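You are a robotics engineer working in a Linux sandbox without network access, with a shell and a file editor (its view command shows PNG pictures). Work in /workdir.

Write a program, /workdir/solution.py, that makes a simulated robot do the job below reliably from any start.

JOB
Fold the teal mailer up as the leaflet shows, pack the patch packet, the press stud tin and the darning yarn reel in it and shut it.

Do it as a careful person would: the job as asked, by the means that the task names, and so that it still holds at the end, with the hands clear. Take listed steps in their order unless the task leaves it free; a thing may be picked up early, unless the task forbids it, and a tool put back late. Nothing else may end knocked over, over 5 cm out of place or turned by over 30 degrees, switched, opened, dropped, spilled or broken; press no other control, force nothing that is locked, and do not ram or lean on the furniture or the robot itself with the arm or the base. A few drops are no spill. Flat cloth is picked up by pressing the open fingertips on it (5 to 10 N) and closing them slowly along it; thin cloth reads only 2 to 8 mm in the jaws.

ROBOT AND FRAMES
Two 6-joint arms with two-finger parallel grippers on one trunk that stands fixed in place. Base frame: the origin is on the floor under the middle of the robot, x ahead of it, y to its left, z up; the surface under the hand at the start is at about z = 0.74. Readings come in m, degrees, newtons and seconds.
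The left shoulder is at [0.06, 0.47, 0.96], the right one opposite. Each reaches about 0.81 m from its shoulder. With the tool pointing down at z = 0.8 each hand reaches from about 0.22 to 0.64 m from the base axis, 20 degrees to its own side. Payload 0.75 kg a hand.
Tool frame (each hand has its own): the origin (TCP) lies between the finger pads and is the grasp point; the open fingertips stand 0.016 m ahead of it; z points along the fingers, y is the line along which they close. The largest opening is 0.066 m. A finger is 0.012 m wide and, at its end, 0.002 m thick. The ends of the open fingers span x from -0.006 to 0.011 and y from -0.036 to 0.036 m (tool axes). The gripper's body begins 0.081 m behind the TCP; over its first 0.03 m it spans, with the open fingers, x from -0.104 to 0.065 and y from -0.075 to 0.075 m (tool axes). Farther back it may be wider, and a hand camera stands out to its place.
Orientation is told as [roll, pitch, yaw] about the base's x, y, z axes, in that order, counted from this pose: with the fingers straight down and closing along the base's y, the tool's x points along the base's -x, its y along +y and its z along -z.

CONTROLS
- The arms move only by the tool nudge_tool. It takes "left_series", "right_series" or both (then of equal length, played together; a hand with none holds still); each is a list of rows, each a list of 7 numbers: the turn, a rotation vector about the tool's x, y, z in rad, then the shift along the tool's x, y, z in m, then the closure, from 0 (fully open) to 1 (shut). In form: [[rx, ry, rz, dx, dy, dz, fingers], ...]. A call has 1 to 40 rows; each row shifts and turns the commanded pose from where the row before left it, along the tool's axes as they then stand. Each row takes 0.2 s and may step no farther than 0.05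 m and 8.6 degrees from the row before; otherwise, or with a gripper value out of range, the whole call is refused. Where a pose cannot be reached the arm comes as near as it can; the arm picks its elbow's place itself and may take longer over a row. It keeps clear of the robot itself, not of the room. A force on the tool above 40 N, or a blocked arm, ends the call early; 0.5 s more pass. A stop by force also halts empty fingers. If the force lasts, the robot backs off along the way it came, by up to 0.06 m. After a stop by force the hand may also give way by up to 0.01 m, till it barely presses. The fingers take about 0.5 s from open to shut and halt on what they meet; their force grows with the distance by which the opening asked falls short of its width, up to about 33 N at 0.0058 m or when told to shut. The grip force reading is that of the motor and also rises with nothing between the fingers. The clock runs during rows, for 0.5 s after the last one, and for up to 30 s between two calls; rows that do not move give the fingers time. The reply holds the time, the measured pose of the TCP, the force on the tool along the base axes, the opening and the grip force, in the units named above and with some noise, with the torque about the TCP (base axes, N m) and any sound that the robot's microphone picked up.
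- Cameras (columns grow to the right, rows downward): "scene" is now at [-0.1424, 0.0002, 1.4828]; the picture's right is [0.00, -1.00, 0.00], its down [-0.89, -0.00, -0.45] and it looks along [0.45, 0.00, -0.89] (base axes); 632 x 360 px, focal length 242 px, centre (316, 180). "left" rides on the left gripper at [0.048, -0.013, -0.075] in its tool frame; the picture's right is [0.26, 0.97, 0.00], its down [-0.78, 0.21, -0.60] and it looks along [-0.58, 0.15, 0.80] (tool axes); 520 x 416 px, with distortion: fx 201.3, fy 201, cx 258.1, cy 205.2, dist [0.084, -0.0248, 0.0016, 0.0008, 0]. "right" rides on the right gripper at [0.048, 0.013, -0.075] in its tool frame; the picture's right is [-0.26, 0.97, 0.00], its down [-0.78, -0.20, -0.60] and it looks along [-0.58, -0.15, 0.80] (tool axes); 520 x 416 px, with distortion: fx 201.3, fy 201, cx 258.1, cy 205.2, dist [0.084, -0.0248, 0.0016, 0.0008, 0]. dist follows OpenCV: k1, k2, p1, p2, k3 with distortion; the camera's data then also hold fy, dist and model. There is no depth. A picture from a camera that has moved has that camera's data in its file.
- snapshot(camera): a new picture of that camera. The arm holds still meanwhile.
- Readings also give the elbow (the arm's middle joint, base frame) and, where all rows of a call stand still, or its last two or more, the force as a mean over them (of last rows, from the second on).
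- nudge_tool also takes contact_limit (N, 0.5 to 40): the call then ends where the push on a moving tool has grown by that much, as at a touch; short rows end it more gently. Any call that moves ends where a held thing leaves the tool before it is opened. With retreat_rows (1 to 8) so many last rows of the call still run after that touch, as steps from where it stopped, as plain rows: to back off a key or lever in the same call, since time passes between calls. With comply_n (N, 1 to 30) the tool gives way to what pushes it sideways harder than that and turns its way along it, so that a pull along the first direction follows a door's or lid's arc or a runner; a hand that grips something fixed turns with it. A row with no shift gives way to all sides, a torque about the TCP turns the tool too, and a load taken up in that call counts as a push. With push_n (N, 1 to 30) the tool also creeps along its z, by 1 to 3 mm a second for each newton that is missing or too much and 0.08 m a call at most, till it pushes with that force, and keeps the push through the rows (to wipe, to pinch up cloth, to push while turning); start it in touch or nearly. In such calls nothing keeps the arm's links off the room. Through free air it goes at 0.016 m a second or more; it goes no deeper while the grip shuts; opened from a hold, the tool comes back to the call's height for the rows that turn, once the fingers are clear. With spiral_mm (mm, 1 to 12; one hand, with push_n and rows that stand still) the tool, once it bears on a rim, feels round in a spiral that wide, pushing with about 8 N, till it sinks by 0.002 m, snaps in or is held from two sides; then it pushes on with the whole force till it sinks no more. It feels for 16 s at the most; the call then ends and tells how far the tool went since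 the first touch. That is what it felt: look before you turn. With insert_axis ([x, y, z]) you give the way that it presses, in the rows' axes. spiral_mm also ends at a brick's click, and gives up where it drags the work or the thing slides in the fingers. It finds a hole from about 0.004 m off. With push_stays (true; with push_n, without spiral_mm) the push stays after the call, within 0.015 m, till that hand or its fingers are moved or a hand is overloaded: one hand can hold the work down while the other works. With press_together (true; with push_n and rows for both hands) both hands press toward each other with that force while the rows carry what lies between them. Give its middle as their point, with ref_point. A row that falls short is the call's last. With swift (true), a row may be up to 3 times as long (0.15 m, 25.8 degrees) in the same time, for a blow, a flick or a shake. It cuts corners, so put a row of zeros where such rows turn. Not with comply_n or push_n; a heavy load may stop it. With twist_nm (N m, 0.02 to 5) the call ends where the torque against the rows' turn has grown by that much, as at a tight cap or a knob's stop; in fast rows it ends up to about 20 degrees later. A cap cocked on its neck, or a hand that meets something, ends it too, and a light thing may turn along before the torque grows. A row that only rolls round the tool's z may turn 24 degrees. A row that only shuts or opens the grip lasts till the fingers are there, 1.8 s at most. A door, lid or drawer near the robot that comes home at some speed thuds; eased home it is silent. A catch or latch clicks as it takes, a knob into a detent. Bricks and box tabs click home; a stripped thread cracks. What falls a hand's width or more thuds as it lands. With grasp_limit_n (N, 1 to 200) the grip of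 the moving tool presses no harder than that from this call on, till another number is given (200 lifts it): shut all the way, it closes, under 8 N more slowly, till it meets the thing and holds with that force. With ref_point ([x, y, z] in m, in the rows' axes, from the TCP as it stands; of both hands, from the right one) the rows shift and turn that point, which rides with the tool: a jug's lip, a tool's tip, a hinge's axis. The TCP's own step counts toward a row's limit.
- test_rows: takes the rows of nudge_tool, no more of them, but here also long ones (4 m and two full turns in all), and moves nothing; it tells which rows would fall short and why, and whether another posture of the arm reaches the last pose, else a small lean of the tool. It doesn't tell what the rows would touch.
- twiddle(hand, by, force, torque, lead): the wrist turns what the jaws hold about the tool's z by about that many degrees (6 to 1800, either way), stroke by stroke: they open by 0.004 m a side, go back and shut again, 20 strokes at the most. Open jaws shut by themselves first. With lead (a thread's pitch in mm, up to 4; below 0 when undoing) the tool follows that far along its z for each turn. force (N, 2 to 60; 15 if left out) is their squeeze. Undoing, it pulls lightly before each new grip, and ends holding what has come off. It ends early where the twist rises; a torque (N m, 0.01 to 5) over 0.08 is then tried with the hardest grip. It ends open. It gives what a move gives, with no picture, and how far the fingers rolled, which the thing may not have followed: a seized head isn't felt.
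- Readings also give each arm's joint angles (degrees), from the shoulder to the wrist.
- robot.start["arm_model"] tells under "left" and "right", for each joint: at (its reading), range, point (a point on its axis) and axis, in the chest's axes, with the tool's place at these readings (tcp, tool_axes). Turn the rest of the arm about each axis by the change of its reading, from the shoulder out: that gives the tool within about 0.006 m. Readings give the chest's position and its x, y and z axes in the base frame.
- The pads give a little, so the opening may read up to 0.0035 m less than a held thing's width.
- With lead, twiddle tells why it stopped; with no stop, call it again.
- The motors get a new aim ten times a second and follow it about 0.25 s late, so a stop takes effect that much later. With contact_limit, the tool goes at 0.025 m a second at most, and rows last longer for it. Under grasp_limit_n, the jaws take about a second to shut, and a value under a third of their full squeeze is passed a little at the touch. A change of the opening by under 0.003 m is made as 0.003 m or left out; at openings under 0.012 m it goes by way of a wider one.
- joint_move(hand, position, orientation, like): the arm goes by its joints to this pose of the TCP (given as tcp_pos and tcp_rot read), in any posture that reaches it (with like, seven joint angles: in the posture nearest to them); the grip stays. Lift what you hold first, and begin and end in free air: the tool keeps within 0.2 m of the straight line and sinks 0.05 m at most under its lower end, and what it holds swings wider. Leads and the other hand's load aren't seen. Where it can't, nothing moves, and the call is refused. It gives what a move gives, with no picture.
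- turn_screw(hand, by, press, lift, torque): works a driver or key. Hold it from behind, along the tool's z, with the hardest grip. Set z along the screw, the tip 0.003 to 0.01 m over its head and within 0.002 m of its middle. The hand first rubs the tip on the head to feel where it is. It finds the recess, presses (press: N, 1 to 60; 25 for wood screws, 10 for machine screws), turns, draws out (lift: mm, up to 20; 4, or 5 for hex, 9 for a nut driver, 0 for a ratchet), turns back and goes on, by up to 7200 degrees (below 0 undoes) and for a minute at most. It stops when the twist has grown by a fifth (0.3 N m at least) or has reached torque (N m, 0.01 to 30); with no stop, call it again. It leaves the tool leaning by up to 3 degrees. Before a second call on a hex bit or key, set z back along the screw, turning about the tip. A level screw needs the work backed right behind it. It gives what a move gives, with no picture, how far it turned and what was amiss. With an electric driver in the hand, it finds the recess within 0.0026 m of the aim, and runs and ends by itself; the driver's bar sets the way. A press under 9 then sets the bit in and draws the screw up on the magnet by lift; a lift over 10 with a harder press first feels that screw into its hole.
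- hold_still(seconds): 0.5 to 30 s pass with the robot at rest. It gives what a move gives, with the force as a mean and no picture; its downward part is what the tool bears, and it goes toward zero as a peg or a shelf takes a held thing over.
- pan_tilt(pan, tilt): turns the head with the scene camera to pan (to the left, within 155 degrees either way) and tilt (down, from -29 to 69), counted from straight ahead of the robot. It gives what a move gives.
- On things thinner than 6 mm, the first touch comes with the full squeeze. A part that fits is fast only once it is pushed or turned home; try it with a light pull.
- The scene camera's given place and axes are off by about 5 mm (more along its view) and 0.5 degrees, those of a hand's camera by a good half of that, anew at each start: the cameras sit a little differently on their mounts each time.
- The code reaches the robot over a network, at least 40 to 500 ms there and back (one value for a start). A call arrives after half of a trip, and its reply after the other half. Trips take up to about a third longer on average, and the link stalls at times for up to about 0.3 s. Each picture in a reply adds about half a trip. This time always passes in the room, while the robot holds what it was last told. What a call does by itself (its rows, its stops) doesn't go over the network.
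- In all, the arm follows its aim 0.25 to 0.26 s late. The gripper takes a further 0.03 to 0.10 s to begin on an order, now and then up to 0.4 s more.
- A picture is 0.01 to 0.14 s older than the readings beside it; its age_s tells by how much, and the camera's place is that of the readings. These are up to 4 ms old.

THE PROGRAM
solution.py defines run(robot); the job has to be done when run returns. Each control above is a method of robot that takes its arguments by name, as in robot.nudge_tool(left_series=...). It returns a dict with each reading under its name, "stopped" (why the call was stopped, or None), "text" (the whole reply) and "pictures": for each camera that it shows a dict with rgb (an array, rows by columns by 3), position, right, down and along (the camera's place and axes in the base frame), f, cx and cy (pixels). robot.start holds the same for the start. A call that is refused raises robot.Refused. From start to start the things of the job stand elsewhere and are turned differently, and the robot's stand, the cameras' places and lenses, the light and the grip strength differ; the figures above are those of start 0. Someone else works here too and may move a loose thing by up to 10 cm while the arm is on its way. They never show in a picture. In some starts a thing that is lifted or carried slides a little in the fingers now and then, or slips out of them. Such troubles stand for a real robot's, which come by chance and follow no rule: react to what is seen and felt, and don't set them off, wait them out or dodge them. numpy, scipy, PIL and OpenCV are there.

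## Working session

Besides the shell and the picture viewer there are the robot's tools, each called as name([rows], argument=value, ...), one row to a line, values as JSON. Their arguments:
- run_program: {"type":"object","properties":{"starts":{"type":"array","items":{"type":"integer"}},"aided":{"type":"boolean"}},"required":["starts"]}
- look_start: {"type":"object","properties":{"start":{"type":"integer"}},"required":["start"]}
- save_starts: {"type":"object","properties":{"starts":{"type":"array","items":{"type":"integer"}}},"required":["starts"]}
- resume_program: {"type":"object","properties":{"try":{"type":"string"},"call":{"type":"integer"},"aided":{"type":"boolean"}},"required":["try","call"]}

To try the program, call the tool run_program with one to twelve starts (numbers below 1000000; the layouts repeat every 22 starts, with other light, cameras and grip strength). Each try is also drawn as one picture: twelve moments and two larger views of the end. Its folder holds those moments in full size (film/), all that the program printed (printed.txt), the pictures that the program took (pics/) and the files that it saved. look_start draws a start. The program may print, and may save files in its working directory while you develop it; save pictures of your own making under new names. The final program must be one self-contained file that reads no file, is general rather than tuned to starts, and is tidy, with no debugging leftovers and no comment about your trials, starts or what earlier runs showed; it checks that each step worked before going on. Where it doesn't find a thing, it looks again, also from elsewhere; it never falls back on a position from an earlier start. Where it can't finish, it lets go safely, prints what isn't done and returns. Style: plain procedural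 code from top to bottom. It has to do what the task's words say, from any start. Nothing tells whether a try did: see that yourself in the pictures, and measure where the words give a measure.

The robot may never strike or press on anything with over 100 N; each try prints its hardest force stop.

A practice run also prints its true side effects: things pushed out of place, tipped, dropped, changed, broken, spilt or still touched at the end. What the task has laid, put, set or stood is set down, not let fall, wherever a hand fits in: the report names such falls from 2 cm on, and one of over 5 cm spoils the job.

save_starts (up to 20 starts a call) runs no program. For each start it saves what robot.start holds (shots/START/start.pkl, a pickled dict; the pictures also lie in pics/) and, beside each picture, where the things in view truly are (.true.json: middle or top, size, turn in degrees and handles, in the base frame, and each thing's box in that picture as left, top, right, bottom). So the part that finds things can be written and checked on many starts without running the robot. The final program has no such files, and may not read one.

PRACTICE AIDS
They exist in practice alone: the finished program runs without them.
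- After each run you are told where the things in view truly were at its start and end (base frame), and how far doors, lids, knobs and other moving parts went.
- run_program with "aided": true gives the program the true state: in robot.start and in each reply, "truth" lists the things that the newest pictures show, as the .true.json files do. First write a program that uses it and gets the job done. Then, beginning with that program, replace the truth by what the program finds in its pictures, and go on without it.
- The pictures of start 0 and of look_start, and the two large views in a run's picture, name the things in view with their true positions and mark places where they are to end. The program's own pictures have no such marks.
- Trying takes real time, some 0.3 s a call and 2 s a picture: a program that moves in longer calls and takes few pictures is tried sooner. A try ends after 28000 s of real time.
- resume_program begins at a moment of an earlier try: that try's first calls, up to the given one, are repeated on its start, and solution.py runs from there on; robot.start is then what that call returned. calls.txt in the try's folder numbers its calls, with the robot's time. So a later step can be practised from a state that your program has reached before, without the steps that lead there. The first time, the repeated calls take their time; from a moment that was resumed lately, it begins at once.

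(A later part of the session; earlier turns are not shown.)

```bash
cd /workdir && cat d2/a_base.py d2/b_move.py
```

```text
import cv2
import numpy as np
from scipy.optimize import least_squares
from scipy.spatial.transform import Rotation

# All lengths are in mm and all angles in degrees, in the table frame: X to the robot's right,
# Y ahead, Z up from the table top. A hand or a side is -1 (left) or +1 (right).
LEFT, RIGHT, SCENE = -1, 1, 0
HAND = {LEFT: "left", RIGHT: "right"}
TO_TABLE = np.array([[0.0, -1, 0], [1, 0, 0], [0, 0, 1]])
TABLE_Z = 740.0
TABLE_EDGE = 223.0
EYE = np.eye(3)
UP = EYE[2]
NO_PUSH = np.zeros(3)
S = {}


# ---------------------------------------------------------------- small geometry

def vec(*v):
    return np.array(v, float)


def unit(v):
    return np.asarray(v, float) / np.linalg.norm(v)


def cos(a):
    return np.cos(np.radians(a))


def sin(a):
    return np.sin(np.radians(a))


def wrap(a, period=360):
    return (a + period / 2) % period - period / 2


def turn(v):
    return cv2.Rodrigues(np.radians(np.asarray(v, float)))[0]


def turn_of(R):
    return np.degrees(Rotation.from_matrix(R).as_rotvec())


def rx(a):
    return turn((a, 0, 0))


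def ry(a):
    return turn((0, a, 0))


def rz(a):
    return turn((0, 0, a))


def tool(wrist, camera):
    """Tool axes from the direction tip -> wrist and the side that the camera is on."""
    z = -unit(wrist)
    x = unit(vec(*camera) - z * (z @ camera))
    return np.column_stack([x, np.cross(z, x), z])


def to_table(p):
    return TO_TABLE @ (1000 * np.asarray(p, float)) - TABLE_Z * UP


# ---------------------------------------------------------------- the arms

TIP = 16.0
WRIST = 216.0
UPPER_ARM = vec(59.5, 0, 300)
FOREARM = 300.0
JOINT_LOW = vec(-172, -101, 5, -170, -101, -170)
JOINT_HIGH = vec(172, 67, 175, 170, 122, 170)
JOINT_STIFFNESS = vec(100, 265, 227, 25, 70, 10)
JOINT_FRICTION = vec(0.17, 1.05, 0.47, 0.2, 0.28, 0.24)
JOINT_DROOP = vec(0.06, 0.35, 0.07, 0, 0.05, 0.08)


def shoulder(s):
    return vec(470 * s, 60, 220)


def chain(s, q):
    """Fingertip pose, and the point and axis of each joint."""
    R1 = rz(90 + s * q[0]) @ ry(q[1])
    R2 = R1 @ ry(q[2])
    R3 = R2 @ rz(s * q[3])
    R = R3 @ ry(q[4]) @ rz(s * q[5])
    base = shoulder(s)
    elbow = base + R1 @ UPPER_ARM
    wrist = elbow + FOREARM * R2[:, 2]
    points = np.array([base, base, elbow, wrist, wrist, wrist])
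    axes = np.array([s * UP, R1[:, 1], R1[:, 1], s * R2[:, 2], R3[:, 1], s * R[:, 2]])
    return wrist + WRIST * R[:, 2], R, points, axes


def fk(s, q):
    return chain(s, q)[:2]


def postures(s, p, R):
    """Both wrist postures that put the fingertips at a pose."""
    w = p - WRIST * R[:, 2] - shoulder(s)
    upper = np.linalg.norm(UPPER_ARM)
    kink = np.degrees(np.arctan2(UPPER_ARM[0], UPPER_ARM[2]))
    e = np.arccos(np.clip((w @ w - upper ** 2 - FOREARM ** 2) / (2 * upper * FOREARM), -1, 1))
    lean = np.arctan2(np.hypot(w[0], w[1]), w[2]) - np.arctan2(FOREARM * np.sin(e), upper + FOREARM * np.cos(e))
    heading = np.degrees(np.arctan2(-w[0], w[1]))
    q1, q2 = np.degrees(lean) - kink, np.degrees(e) + kink
    M = (rz(90 + heading) @ ry(q1 + q2)).T @ R
    a, b, c = np.degrees([np.arctan2(M[1, 2], M[0, 2]), np.arccos(np.clip(M[2, 2], -1, 1)), np.arctan2(M[2, 1], -M[2, 0])])
    return [vec(s * heading, q1, q2, s * a, b, s * c), vec(s * heading, q1, q2, wrap(s * a + 180), -b, wrap(s * c + 180))]


def ik(s, p, R, near):
    """The joints for a pose that follow on from those given."""
    return min((near + wrap(q - near) for q in postures(s, p, R)), key=lambda q: abs(q - near).sum())


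def joint_torques(s, q, force):
    p, _, points, axes = chain(s, q)
    return np.cross(axes, p - points) @ force / 1000


# ---------------------------------------------------------------- the mailer

CARD = 2.8
MID = CARD / 2


def make_panels():
    """Name -> parent, a point on the crease, its axis and the outline, all on the flat blank."""
    panels = {
        "base": (None, None, None, [(-93.3, -54), (93.3, -54), (93.3, 54), (-93.3, 54)]),
        "front": ("base", (0, -54), (-1, 0), [(-90, -111.5), (-11.3, -111.5), (-7.8, -103.5), (0, -100.2), (7.8, -103.5),
                                              (11.3, -111.5), (90, -111.5), (90, -54), (-90, -54)]),
        "back": ("base", (0, 54), (1, 0), [(-90, 54), (90, 54), (90, 111.8), (-90, 111.8)]),
        "lid": ("back", (0, 111.8), (1, 0), [(-82.5, 111.8), (82.5, 111.8), (82.5, 216.4), (-82.5, 216.4)]),
        "tuck": ("lid", (0, 216.4), (1, 0), [(-76.9, 216.4), (76.9, 216.4), (76.9, 250), (72.2, 259.7), (65.7, 264.9), (57, 267.5),
                                             (-57, 267.5), (-65.7, 264.9), (-72.2, 259.7), (-76.9, 250)]),
    }
    paired = [
        ("front ear", "front", [(90, -109.4), (113, -108.4), (139.3, -94), (139.3, -57.3), (90, -57.3)]),
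        ("back ear", "back", [(90, 57.3), (139.3, 57.3), (139.3, 94), (113, 108.4), (90, 109.4)]),
        ("wing", "lid", [(82.5, 113.5), (100, 121), (109, 128.5), (118.7, 140), (130.3, 159), (130.3, 193), (82.5, 208.4)]),
        ("outer", "base", [(93.3, -55.1), (151.4, -55.1), (151.4, 55.1), (93.3, 55.1)]),
        ("top", "outer", [(151.4, -51.2), (158.1, -51.2), (158.1, 51.2), (151.4, 51.2)]),
        ("inner", "top", [(158.1, -51.1), (213.7, -47.9), (213.7, 47.9), (158.1, 51.1)]),
    ]
    for name, parent, outline in paired:
        for s in (LEFT, RIGHT):
            mirrored = [(s * x, y) for x, y in outline][::s]
            panels[side(s, name)] = (parent if parent in panels else side(s, parent), (s * outline[0][0], 0), (0, -s), mirrored)
    return panels


def side(s, name):
    return HAND[s] + " " + name


PANELS = make_panels()
CREASES = list(PANELS)[1:]


def frames(box):
    """For each panel, the motion that takes it from the flat blank to where it is."""
    out = {"base": (box["p"], box["R"])}
    for name in CREASES:
        parent, point, axis, _ = PANELS[name]
        point, R = vec(*point, MID), turn(box[name] * vec(*axis, 0))
        p0, R0 = out[parent]
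        out[name] = (p0 + R0 @ (point - R @ point), R0 @ R)
    return out


def flat_box(x, y, yaw=0):
    return dict({name: 0.0 for name in CREASES}, p=vec(x, y, 0), R=rz(yaw))


def tipped(box, point, rotation, shift=(0, 0, 0)):
    """The box turned about one of its points by a rotation vector in its own axes, then shifted."""
    R = box["R"] @ turn(rotation)
    return dict(box, R=R, p=box["p"] + (box["R"] - R) @ vec(*point) + shift)


# ---------------------------------------------------------------- moving

def joints_read(s):
    return np.delete(np.array(S["reply"][HAND[s] + "_joint angles"], float), 2)


def pose_read(s):
    roll, pitch, yaw = S["reply"][HAND[s] + "_tcp_rot"]
    R = TO_TABLE @ rz(yaw) @ ry(pitch) @ rx(roll) @ np.diag([-1.0, 1, -1])
    return to_table(S["reply"][HAND[s] + "_tcp_pos"]) + TIP * R[:, 2], R


def motor_joints(s):
    return ik(s, *pose_read(s), joints_read(s))


def gap(s):
    return 1000 * S["reply"][HAND[s] + "_finger_gap"]


def true_pose(s, q):
    """Where the fingertips truly are at these readings. An arm errs in its joints' zeros and its shoulder's pose."""
    zeros, shift, tilt = np.split(S["arm"][s], (6, 9))
    p, R = fk(s, q + zeros)
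    return shoulder(s) + shift + turn(tilt) @ (p - shoulder(s)), turn(tilt) @ R


def joints_for(s, p, R, near):
    zeros, shift, tilt = np.split(S["arm"][s], (6, 9))
    return ik(s, shoulder(s) + (p - shoulder(s) - shift) @ turn(tilt), turn(tilt).T @ R, near + zeros) - zeros


def tip_pose(s):
    return true_pose(s, motor_joints(s))


def take_over(s):
    """Go on from where the hand is."""
    p, R = tip_pose(s)
    S["aim"][s] = dict(S["aim"].get(s, dict(gap=min(gap(s), 66.0))), p=p, R=R, push=NO_PUSH)
    S["command"][s], S["joints"][s] = pose_read(s), motor_joints(s)
    S["heading"][s], S["trim"][s] = np.full(6, 0.5), np.zeros(6)


def begin(robot):
    S.update(robot=robot, reply=robot.start, command={}, joints={}, aim={}, heading={}, trim={}, hold={}, heard="",
             arm={s: np.zeros(12) for s in HAND}, mount={s: np.zeros(6) for s in (*HAND, SCENE)},
             droop={s: JOINT_DROOP.copy() for s in HAND})
    for s in HAND:
        take_over(s)


def row_to(s, aim):
    """The row that takes the true fingertips to an aim, allowing for the joints' errors, friction and give."""
    q = joints_for(s, aim["p"], aim["R"], S["joints"][s])
    S["trim"][s] = S["trim"][s] * np.exp(-abs(q - S["joints"][s]).max() / 15)
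    S["heading"][s] = rising = np.clip(S["heading"][s] + (q - S["joints"][s]) / 0.15, 0, 1)
    S["joints"][s], S["aim"][s] = q, aim
    give = np.degrees(joint_torques(s, q, aim["push"]) / JOINT_STIFFNESS)
    p, R = fk(s, q + (2 * rising - 1) * JOINT_FRICTION - S["droop"][s] + give + S["trim"][s])
    p0, R0 = S["command"][s]
    tcp = p0 - TIP * R0[:, 2]
    shift, spin = R0.T @ (p - TIP * R[:, 2] - tcp), turn_of(R0.T @ R)
    shift *= min(1, 49.5 / (np.linalg.norm(shift) + 1e-9))
    spin *= min(1, 8.5 / (np.linalg.norm(spin) + 1e-9))
    R = R0 @ turn(spin)
    S["command"][s] = (tcp + R0 @ shift + TIP * R[:, 2], R)
    return [float(v) for v in (*np.radians(spin), *(shift / 1000), np.clip(1 - aim["gap"] / 66, 0, 1))]


def play(tracks, **options):
    """Runs a list of aims for each hand, one aim a row. Tells whether all rows ran."""
    count = max(len(track) for track in tracks.values())
    for first in range(0, count, 40):
        series = {HAND[s] + "_series": [row_to(s, track[min(i, len(track) - 1)]) for i in range(first, min(first + 40, count))]
                  for s, track in tracks.items()}
        S["reply"] = S["robot"].nudge_tool(**series, **options)
        S["heard"] += S["reply"]["text"]
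        dev_after()
        if S["reply"]["stopped"] or "out of reach" in S["reply"]["text"]:
            for s in tracks:
                take_over(s)
            return False
    return True


def settle(*hands, within=1.5, tries=3):
    """Trims the command until the fingertips are at their aim."""
    for _ in range(tries):
        off = [s for s in hands if np.linalg.norm(tip_pose(s)[0] - S["aim"][s]["p"]) > within]
        if not off:
            return
        for s in off:
            q = motor_joints(s)
            missing = S["joints"][s] - q
            onward = (missing > 0) == (S["heading"][s] > 0.5)
            S["trim"][s] = S["trim"][s] + np.where(onward, missing, 0)
            S["joints"][s] = np.where(onward, S["joints"][s], q)
        play({s: [S["aim"][s]] * 2 for s in off})


def between(s, a, b, q, count):
    """Aims from a to b: a straight line for the tips; where b names a wrist posture, the turn goes by the joints."""
    spin = turn_of(a["R"].T @ b["R"])
    q = ik(s, a["p"], a["R"], q)
    goal = ik(s, b["p"], b["R"], q)
    wide = "wrist" in b
    if wide:
        goal = postures(s, b["p"], b["R"])[b["wrist"] < 0]
    steps = np.arange(1, count + 1) / count
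    turns = [fk(s, q + (goal - q) * u)[1] if wide else a["R"] @ turn(spin * u) for u in steps]
    return [dict({k: a[k] + (b[k] - a[k]) * u for k in ("p", "gap", "push")}, R=R) for u, R in zip(steps, turns)], goal


def move(ways, step=25, **options):
    """Takes each hand through its list of goals; the hands reach goals of the same number together."""
    tracks = {s: [] for s in ways}
    last = {s: (S["aim"][s], S["joints"][s]) for s in ways}
    for i in range(max(len(way) for way in ways.values())):
        goals = {s: dict(last[s][0], **(way[i] if i < len(way) else {})) for s, way in ways.items()}
        count = 1
        for s, goal in goals.items():
            aim, q = last[s]
            probe = [aim] + between(s, aim, goal, q, 6)[0]
            swing = 6 * max(np.linalg.norm(turn_of(a["R"].T @ b["R"])) for a, b in zip(probe, probe[1:]))
            count = max(count, goal.pop("rows", 1), int(np.ceil(max(np.linalg.norm(goal["p"] - aim["p"]) / step, swing / 7.5))))
        for s, goal in goals.items():
            aims, q = between(s, last[s][0], goal, last[s][1], count)
            tracks[s] += aims
            last[s] = (aims[-1], q)
    dev_check(tracks, None)
    return play(tracks, **options)


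def on(panel, point, R=None, box=None, **more):
    """A goal given on the flat blank, riding with a panel."""
    p0, R0 = frames(box or S["box"])[panel]
    return dict(more, p=p0 + R0 @ vec(*point), **({} if R is None else {"R": R0 @ R}))


def backed(goal, distance, **more):
    return dict(goal, p=goal["p"] - distance * goal["R"][:, 2], **more)


def follow(*boxes, step=18, swing=6, push=None, **options):
    """Takes the mailer through the given shapes and places; the hands that hold it ride with their panels."""
    tracks, shapes = {s: [] for s in S["hold"]}, []
    for b in boxes:
        a = S["box"]
        spin = turn_of(a["R"].T @ b["R"])
        blend = lambda u: dict({k: a[k] + (b[k] - a[k]) * u for k in ["p"] + CREASES}, R=a["R"] @ turn(spin * u))
        count = 1
        for hold in S["hold"].values():
            probe = [on(*hold, box=blend(u)) for u in np.linspace(0, 1, 5)]
            for g, h in zip(probe, probe[1:]):
                count = max(count, 4 * np.linalg.norm(h["p"] - g["p"]) / step, 4 * np.linalg.norm(turn_of(g["R"].T @ h["R"])) / swing)
        count = int(np.ceil(count))
        for i in range(1, count + 1):
            shapes.append(blend(i / count))
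            for s, hold in S["hold"].items():
                tracks[s].append(dict(S["aim"][s], **on(*hold, box=shapes[-1]), push=vec(*(push or {}).get(s, (0, 0, 0)))))
        S["box"] = b
    dev_check(tracks, shapes)
    return play(tracks, **options)


def shaped(**angles):
    return dict(S["box"], **angles)
```

```bash
cd /workdir && cat d2/d_steps.py d2/c_dev.py
```

```text
# ---------------------------------------------------------------- steps

NO_PUSH = np.zeros(3)
FLAT = tool((0, 0, 1), (0, 1, 0))


def parked(s):
    return dict(p=vec(300 * s, 330, 240), R=tool((0.15 * s, 0, 1), (0.6 * s, -0.8, 0)), push=NO_PUSH, wrist=1)


def drag(x, y, yaw):
    def spots(box, z, **more):
        return {s: on("base", (70 * s, 0, z), tool((0.3 * s, -0.05, 1), (0.6 * s, -0.8, 0)), box=box, **more) for s in HAND}
    old, new = S["box"], flat_box(x, y, yaw)
    stages = [spots(old, 50, gap=0), spots(old, 10), spots(old, 1, rows=2), spots(old, 1, rows=2, push=-6 * UP)]
    move({s: [g[s] for g in stages] for s in HAND})
    move({s: [g, {}] for s, g in spots(new, 1).items()}, step=10)
    S["box"] = new
    move({s: [spots(new, 3, rows=2, push=NO_PUSH)[s], spots(new, 50)[s]] for s in HAND})


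def lid_grip(s):
    return "lid", vec(64 * s, 154, MID), tool((s * cos(20), sin(20), 0), (0, -1, 0))


def pinch(s, grip, via=(), distance=70, opening=66):
    goal = on(*grip)
    move({s: [*via, backed(goal, distance, gap=opening), goal]})
    move({s: [dict(gap=0, rows=4), dict(rows=2)]})
    S["hold"][s] = grip


def let_go(s, distance=70, opening=45, then=()):
    S["hold"].pop(s)
    move({s: [dict(gap=opening, rows=3, push=NO_PUSH), {}, backed(S["aim"][s], distance, gap=opening, push=NO_PUSH), *then]})


def seesaw():
    flat = S["box"]
    R = tool((0.3, 0.42, 1), (0, 1, 0))
    press = lambda z, **more: on("base", (35, -103, z), R, box=flat, **more)
    raised = tipped(flat, (0, 222 - flat["p"][1], 0), (28, 0, 0))
    ready = backed(on(*lid_grip(LEFT), box=raised), 90, gap=66, wrist=1)
    move({RIGHT: [on("base", (110, 20, 100)), on("base", (60, -40, 100), R, wrist=1), press(25), press(4, rows=3), press(-12, rows=5)],
          LEFT: [on("base", (-150, 60, 150)), ready]})
    S["box"] = raised
    peek("seesaw", adopt=True)
    pinch(LEFT, lid_grip(LEFT))
    peek("pinched")
    move({RIGHT: [press(10, rows=3), on("base", (45, -95, 50), box=flat), on("base", (130, -60, 190), box=flat), parked(RIGHT)]})


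def note_hold(s):
    panel = S["hold"][s][0]
    p0, R0 = frames(S["box"])[panel]
    p, R = tip_pose(s)
    S["hold"][s] = (panel, R0.T @ (p - p0), R0.T @ R)


def square_up():
    """The hand on the front wall stands it upright and sets the mailer down level."""
    note_hold(*S["hold"])
    level = dict(S["box"], p=vec(0, 378, 1), R=EYE, front=91)
    follow(dict(level, p=vec(0, 378, 5)), level)
    peek("squared", adopt=True)


def holder_grip(s, lean=37, x=25):
    return "front", vec(x * s, -76, MID), tool((s * sin(lean), -cos(lean), 0), (s, 0, 0))


def swap(s):
    """The free hand s takes the front wall and the other lets it go."""
    grip = holder_grip(s)
    pinch(s, grip, via=[dict(backed(on(*grip), 110), wrist=1)], distance=60, opening=36)
    let_go(-s, 70, opening=30, then=[dict(p=on("base", (-200 * s, -60, 170))["p"])])
    peek("swapped", ("scene", HAND[s]), adopt=True)
    square_up()


def walls():
    home = flat_box(0, 378)
    pitched = lambda y, z, a, x=0, **k: dict(home, p=vec(x, y, z), R=rx(-a), **k)
    follow(tipped(home, (0, -110, 0), (22, 0, 0), (-10, -70, 34)), pitched(325, 145, 0, -30), pitched(345, 200, 25, -30))
    peek("shown", ("scene", "left"), adopt=True)
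    note_hold(LEFT)
    grip = holder_grip(RIGHT, 21, 64)
    pinch(RIGHT, grip, via=[dict(backed(on(*grip), 70), p=vec(170, 250, 320), wrist=1)])
    peek("both", ("scene", "right"), adopt=True)
    for s in HAND:
        note_hold(s)
    mark("both")
    follow(pitched(360, 160, 32, -20, front=6, back=50), pitched(378, 110, 43, front=10, back=120), pitched(378, 110, 43, front=10, back=154))
    peek("back", ("scene",))
    S["reply"] = S["robot"].hold_still(seconds=5)
    peek("back", ("scene", "right"))
    follow(pitched(378, 80, 25, front=40, back=90), pitched(378, 25, 5, front=80, back=88), dict(home, p=vec(0, 378, 5), front=89, back=88))
    peek("89", adopt=True)
    for s in HAND:
        note_hold(s)
    follow(dict(home, front=89, back=88), push={RIGHT: (0, 0, -3)})
    peek("down")
    let_go(LEFT, 80, opening=60)
    peek("free", ("scene", "left"), adopt=True)
    mark("walls")


def finger(point, R, opening, other, **more):
    """A goal that puts one fingertip at a point of the mailer, with the second finger toward the side given."""
    half = R[:, 1] * np.sign(R[:, 1] @ other) * opening / 2
    return on("base", vec(*point) + half, R, gap=opening, **more)


def ear(s, wall):
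    """Pushes an ear round its crease with one finger and squeezes it toward its wall."""
    f = 1 if wall == "back" else -1
    name = side(s, wall + " ear")
    R = tool((s * sin(61), -0.06 * f, cos(61)), (0, -0.04, -1))
    at = lambda x, y, opening, **more: finger((s * x, f * y, 33), R, opening, (0, f, 0), **more)
    ready = at(122, 84, 0)
    move({s: [dict(ready, p=ready["p"] + vec(70 * s, 0, 45), wrist=1), ready, at(124, 56, 0), at(120, 38, 0), at(108, 26, 10), at(92, 20, 30),
              at(75, 22, 40), at(62, 30, 32), at(58, 42, 15, rows=2)]})
    S["reply"] = S["robot"].hold_still(seconds=3.5)
    peek("pushed " + name, ("scene", HAND[s]))
    S["box"][name] = 96
    loose = at(66, 28, 34)
    move({s: [loose, dict(p=loose["p"] + vec(22 * s, 0, 36))]})
    peek("off", ("scene", HAND[s]))
    move({s: [dict(p=loose["p"] + vec(110 * s, 0, 55))]})
    peek("free", ("scene", HAND[s]), adopt=True)


def side_wall(s):
    """Lifts a side panel, curls it over the ears and squeezes its tabs into their slots."""
    level = dict(S["box"])
    rolled = dict(tipped(level, (-93.3 * s, 0, 0), (0, -14 * s, 0)), **{side(-s, "outer"): 14})
    def lean(a):
        forward = np.interp(a, (0, 10, 30), (28, 14, 0))
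        return ry(s * a) @ rx(forward) @ tool((0, 0, 1), (0, -1, 0))
    at = lambda x, z, a, opening, **more: dict(finger((s * x, np.interp(z, (30, 80), (2, -12)), z), lean(a), opening, (s, 0, 0), **more))
    ready, under = at(250, 50, 55, 0, wrist=1), at(185, 38, 55, 0)
    arc = [at(165, 62, 48, 0), at(135, 80, 30, 0), at(102, 84, 10, 20), at(78, 73, 0, 36), at(68, 62, 0, 40), at(63, 45, 0, 42), at(62, 18, 0, 40)]
    move({s: [dict(ready, p=ready["p"] + vec(0, 0, 60))]})
    follow(rolled)
    move({s: [ready, under]})
    follow(level)
    move({s: arc}, step=12)
    peek("in", ("scene", HAND[s]))
    move({s: [at(68, 22, 0, 32, rows=2), at(76, 27, 0, 21, rows=3), at(82, 32, 0, 13, rows=3), at(86.5, 35, 0, 7, rows=3), dict(rows=2)]})
    print("gap", gap(s))
    S["box"].update({side(s, n): 90 for n in ("outer", "top", "inner")})
    move({s: [at(84, 28, 0, 12, rows=3), at(76, 28, 0, 28, rows=2), at(76, 80, 0, 28)]})
    peek("rolled", ("scene", HAND[s]), adopt=True)
    press = lambda z, **more: on("base", (68 * s, 0, z), lean(52), gap=0, **more)
    move({s: [at(85, 85, 20, 0), press(70), press(57, rows=2), press(57, push=-16 * UP, rows=4), dict(rows=2)]})
    peek("pressed", ("scene", HAND[s]))
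    move({s: [press(60, push=NO_PUSH, rows=2), on("base", (110 * s, 0, 110))]})
    peek("free", ("scene",), adopt=True)


ITEMS = {"patch packet": (LEFT, (-41, 6), 44, 18), "press stud tin": (RIGHT, (38, 19), 48, 20), "darning yarn reel": (RIGHT, (5, -19), 34, 30)}


def pack(name):
    s, (x, y), width, height = ITEMS[name]
    R = rx(19 + 0.42 * y) @ tool((0, 0, 1), (0, 1, 0))
    p, yaw, _ = S["trueitems"][name] if not DRY else dict(p=(vec(-274, 523, 0), 18, 0), t=(vec(311, 378, 0), 0, 0), y=(vec(221, 505, 0), 0, 0))[dict(pa="p", pr="t", da="y")[name[:2]]]
    yaw = wrap(yaw, 180) if name == "patch packet" else 0
    z = height / 2 - 2
    take = lambda up, **more: dict(more, p=vec(p[0], p[1], z + up), R=rz(yaw) @ R)
    put = lambda up, dy=0, **more: on("base", (x, y + dy, CARD + z + up), R, **more)
    move({s: [take(110, gap=66, wrist=1), take(35), take(0, rows=3)]})
    move({s: [dict(gap=0, rows=5), dict(rows=2)]}, grasp_limit_n=10)
    print(name, "gap", gap(s))
    peek("grasp", (HAND[s],))
    move({s: [take(95), dict(p=vec(270 * s, p[1], 110)), dict(p=vec(250 * s, 360, 110), R=R, wrist=1), put(85, -20), put(25, -3), put(0, rows=4), dict(rows=2)]})
    peek("put", ("scene", HAND[s]))
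    move({s: [dict(gap=width + 6, rows=4), put(30, -3), put(85, -20), dict(p=vec(240 * s, 360, 120))]})
    move({s: [dict(p=vec(280 * s, 370, 150))]}, grasp_limit_n=200)
    b = peek("packed", ("scene",), adopt=True)
    if not DRY:
        p, yaw, tilt = S["trueitems"][name]
        print(name, b["R"].T @ (p - b["p"]), yaw, tilt)


def flap_stroke(crease, outward, R):
    """Goals for a fingertip d beyond a crease of the lid and h in front of it; the other finger is behind."""
    return lambda d, h, opening, **more: on("lid", vec(*crease, MID) + d * vec(*outward, 0) + (h - opening / 2) * UP, R, gap=opening, **more)


def crease_wings():
    grips = {s: (side(s, "wing"), vec(107 * s, 176, MID), tool((s * cos(65), sin(65), 0), (s, 0, 0))) for s in HAND}
    move({s: [backed(on(*grip), 60, gap=40, wrist=1), on(*grip), dict(gap=0, rows=4), dict(rows=2)] for s, grip in grips.items()})
    S["hold"].update(grips)
    peek("held", adopt=True)
    for s in HAND:
        note_hold(s)
    wings = lambda left, right: shaped(**{"left wing": left, "right wing": right})
    for shape in (wings(55, 55), wings(106, 55), wings(55, 106)):
        follow(shape, push={s: (-2 * s, 0, 0) for s in HAND})
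        S["reply"] = S["robot"].hold_still(seconds=2.5)
        peek("wings")
    follow(wings(62, 62))
    S["hold"].clear()
    move({s: [dict(gap=16, rows=3), {}, backed(S["aim"][s], 50, gap=16)] for s in HAND})
    peek("wings free", adopt=True)
    mark("creased")


def crease_tuck():
    stop = lambda x, y, z, **more: on("base", (x, y, z), tool((0.72, 0.45, 0.53), (0.2, -0.3, -1)), gap=0, **more)
    move({RIGHT: [stop(170, 85, 110, wrist=1), stop(34, 72, 50), stop(34, 59, 50, rows=2)]})
    grip = "tuck", vec(30, 250, MID), tool((-cos(68), sin(68), 0), (-1, 0, 0))
    pinch(LEFT, grip, via=[dict(p=on("base", (-170, 40, 220))["p"]), backed(on(*grip), 50, gap=40, wrist=1)], distance=35, opening=40)
    peek("held", adopt=True)
    note_hold(LEFT)
    follow(shaped(lid=6, tuck=30), shaped(lid=4, tuck=70), push={LEFT: (0, 0, -2)})
    peek("tuck70")
    follow(shaped(lid=1, tuck=99), push={LEFT: (0, 0, -2)})
    S["reply"] = S["robot"].hold_still(seconds=3)
    peek("tuck99", ("scene", "left"))
    follow(shaped(lid=10, tuck=60))
    let_go(LEFT, 45, opening=24)
    peek("tuck free", ("scene", "left"), adopt=True)
    mark("tuck")


def on_tuck(lid, angle, opening, d=27, **more):
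    R = rx(-14) @ rz(np.interp(lid, (15, 40), (20, -4))) @ tool((0, 1, 0), (-1, 0, 0))
    first = vec(15, 216.4 + d * cos(angle), MID + d * sin(angle))
    return on("lid", first - R[:, 1] * np.sign(R[2, 1]) * opening / 2, R, box=shaped(lid=lid), gap=opening, **more)


def straddle():
    at = on_tuck
    lid, start = S["box"]["lid"], S["box"]["tuck"] - 12
    move({LEFT: [backed(at(lid, start, 50), 30, wrist=1), at(lid, start, 50), at(lid + 3, 75, 50, rows=2), at(15, 100, 42, rows=3), at(20, 114, 31, rows=3)]})
    peek("114", ("scene", "left"))
    settle(LEFT)
    peek("settled", ("scene", "left"))
    mark("straddle")


def shut_lid():
    at = on_tuck
    for lids in ((30, 40, 50), (58,), (69,)):
        move({LEFT: [at(lid, 116, 30, rows=2) for lid in lids]})
        peek("lid%d" % lids[-1], ("scene",))
        settle(LEFT)
        peek("lid%d" % lids[-1], ("scene", "left"))
    mark("entered")
    R = rx(38) @ tool((0, 0, 1), (-1, 0, 0))
    second = lambda lid, r, h, opening, **more: dict(more, R=R, gap=opening, p=on("lid", (15, 111.8 + r, -h), box=shaped(lid=lid))["p"] + R[:, 1] * np.sign(-R[1, 1]) * opening / 2)
    move({LEFT: [second(70, 90, 0, 50, rows=3), second(80, 90, 0, 50, rows=2)]})
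    peek("lid80", ("scene", "left"))
    move({LEFT: [second(80, 90, 25, 50), second(80, 90, 25, 0, rows=3)]})
    peek("off", ("scene", "left"))
    move({LEFT: [second(80, 92, 0, 0), second(92, 92, 0, 0, rows=4, push=-5 * UP)]})
    S["reply"] = S["robot"].hold_still(seconds=4)
    peek("home", ("scene", "left"))
    move({LEFT: [second(90, 92, 60, 0, push=NO_PUSH), parked(LEFT)], RIGHT: [dict(p=on("base", (50, 75, 48))["p"]), dict(p=on("base", (190, 80, 110))["p"])]})
    peek("free")
    S["reply"] = S["robot"].hold_still(seconds=10)
    peek("free")
    mark("shut")


def squeeze_wings():
    def at(s, angle, opening, d=34, **more):
        return flap_stroke((82.5 * s, 175), (s, 0), tool((s * cos(8), sin(8), 0), (0, -1, 0)))(d * cos(angle), d * sin(angle), opening, **more)
    move({s: [backed(at(s, 50, 54), 45, wrist=1), at(s, 50, 54), at(s, 70, 54, rows=2), at(s, 90, 54, rows=2)] for s in HAND})
    peek("wings90", ("scene", "left"))
    move({s: [at(s, 110, 50, rows=2), at(s, 130, 38, rows=2)] for s in HAND})
    peek("wings130", ("scene", "left"))
    move({s: [at(s, 145, 24, 36, rows=2), at(s, 160, 14, 36, rows=2)] for s in HAND})
    S["reply"] = S["robot"].hold_still(seconds=3.5)
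    peek("wings160", ("scene", "left"))
    move({s: [at(s, 135, 34, rows=2), at(s, 95, 48, rows=2), backed(at(s, 90, 48), 60)] for s in HAND})
    peek("wings free", ("scene", "left"), adopt=True)
    mark("wings")

import pickle, sys
np.set_printoptions(precision=1, suppress=True, linewidth=200)
DRY = "dry" in globals()
if not DRY:
    def print(*a): open("out.txt", "a").write(" ".join(str(x) for x in a) + "\n")
    def dev_check(tracks, shapes): pass
RES = []; LOG = []; HIST = {}
KEEP = ("command", "joints", "aim", "heading", "trim", "hold", "box", "arm", "mount", "droop", "items", "edge", "head", "work")
def dev_after():
    if DRY: return
    RES.append({s: (S["joints"][s].copy(), motor_joints(s), S["heading"][s].copy(), S["trim"][s].copy(), S["aim"][s]["push"], s in S["hold"], S["reply"]["t"], S["droop"][s].copy()) for s in HAND})
    for l in S["reply"]["text"].split("\n"):
        if l and not l.startswith(("t:", "left_", "right_", "chest", "head pan", "left joints", "right joints", "stops so far")): print("   >>", l)
def mark(name):
    if DRY: print("==", name, round(S["reply"]["t"])); return
    HIST[name] = pickle.dumps({k: S[k] for k in KEEP if k in S}); pickle.dump(HIST, open("state.pkl", "wb")); pickle.dump(LOG, open("log.pkl", "wb")); pickle.dump(RES, open("res.pkl", "wb"))
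    print("== MARK", name, "t", S["reply"]["t"])
def resume(robot, run, name):
    import glob
    begin_dev(robot); HIST.update(pickle.load(open(glob.glob("/workdir/runs/" + run + "*")[0] + "/state.pkl", "rb"))); S.update(pickle.loads(HIST[name]))
TRUE = {"front wall": ("front", (0, -82.75)), "back wall": ("back", (0, 82.9)), "lid": ("lid", (0, 164.1)), "tuck flap": ("tuck", (0, 242))}
for _s in HAND:
    for _a, _b, _c in (("front ear", "front ear", (113.6, -81.6)), ("back ear", "back ear", (113.6, 81.6)), ("outer wall", "outer", (122.4, 0)), ("wall top", "top", (154.8, 0)), ("inner wall", "inner", (186.5, 0)), ("lid wing", "wing", (103.4, 165))):
        TRUE[side(_s, _a)] = (side(_s, _b), (_s * _c[0], _c[1]))
def true_box(truth, box):
    T = {t["name"].replace("teal mailer ", ""): t for t in truth}; box = dict(box); pts = []
    for k, (name, c) in TRUE.items():
        if k in T: box[name] = T[k]["now"]; pts.append((name, vec(*c, MID), to_table(T[k]["centre"])))
    if "teal mailer" in T: pts.append(("base", vec(0, 0, MID), to_table(T["teal mailer"]["centre"])))
    if len(pts) < 3: return box
    free = [k for k in ("back", "front") if k not in T and k + " wall" not in T and any(n in (("lid", "tuck", "left wing", "right wing") if k == "back" else ("left front ear", "right front ear")) for n, _, _ in pts)]
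    B = np.array([p for _, _, p in pts])
    def res(x):
        F = frames(dict(box, p=x[:3], R=turn(x[3:6]), **dict(zip(free, x[6:])))); A = np.array([F[n][0] + F[n][1] @ c for n, c, _ in pts])
        return np.r_[(A - B).ravel(), (x[3:6] - turn_of(box["R"])) * 0.02, (x[6:] - [box[k] for k in free]) * 0.02]
    x = least_squares(res, np.r_[box["p"], turn_of(box["R"]), [box[k] for k in free]], loss="soft_l1", f_scale=0.5).x
    return dict(box, p=x[:3], R=turn(x[3:6]), seen=[n for n, _, _ in pts] + free, **dict(zip(free, x[6:])))
def short(n): return n.replace("left ", "L").replace("right ", "R").replace("front ear", "fe").replace("back ear", "be")
def peek(tag="", cams=("scene",), adopt=False):
    if DRY: return S["box"]
    box = S.get("truebox", S.get("box") or flat_box(0, 350)); seen = set()
    for c in cams:
        r = S["robot"].snapshot(camera=c); box = true_box(r["truth"], box); seen |= set(box.pop("seen", []))
        LOG.append(dict(tag=tag, cam=c, pic=r["pictures"][c], truth=r["truth"], reply={k: v for k, v in S["reply"].items() if k not in ("pictures", "arm_model")}, state={k: S[k] for k in KEEP if k in S and k in ("box",)}, hold=dict(S["hold"]), true=box))
        for t in r["truth"]:
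            if t["name"] in ("patch packet", "press stud tin", "darning yarn reel"): S.setdefault("trueitems", {})[t["name"]] = (to_table(t["centre"]), t["yaw"], t["tilt"])
    S["truebox"] = box
    print(tag, "#%d" % (len(LOG) - 1), "t", round(S["reply"]["t"]), "p", box["p"], "r", turn_of(box["R"]), " ".join("%s=%.0f%s" % (short(k), box[k], "" if k in seen else "?") for k in CREASES if abs(box[k]) > 1.5))
    for s, hold in S["hold"].items():
        p0, R0 = frames(box)[hold[0]]; p, R = tip_pose(s)
        print("     hold", HAND[s], hold[0], "dp", R0.T @ (p - p0) - hold[1], "dr", turn_of(R0.T @ R @ hold[2].T), "gap %.1f" % gap(s), "err", p - S["aim"][s]["p"], "F", (TO_TABLE @ S["reply"][HAND[s] + "_ft_force"]).round())
    if adopt: S["box"] = dict(box)
    return box
def begin_dev(robot): begin(robot)
def start_from(robot, run, name):
    resume(robot, run, name)
    if DRY: robot.nudge_tool(left_series=[0]); S["reply"] = robot.r
```

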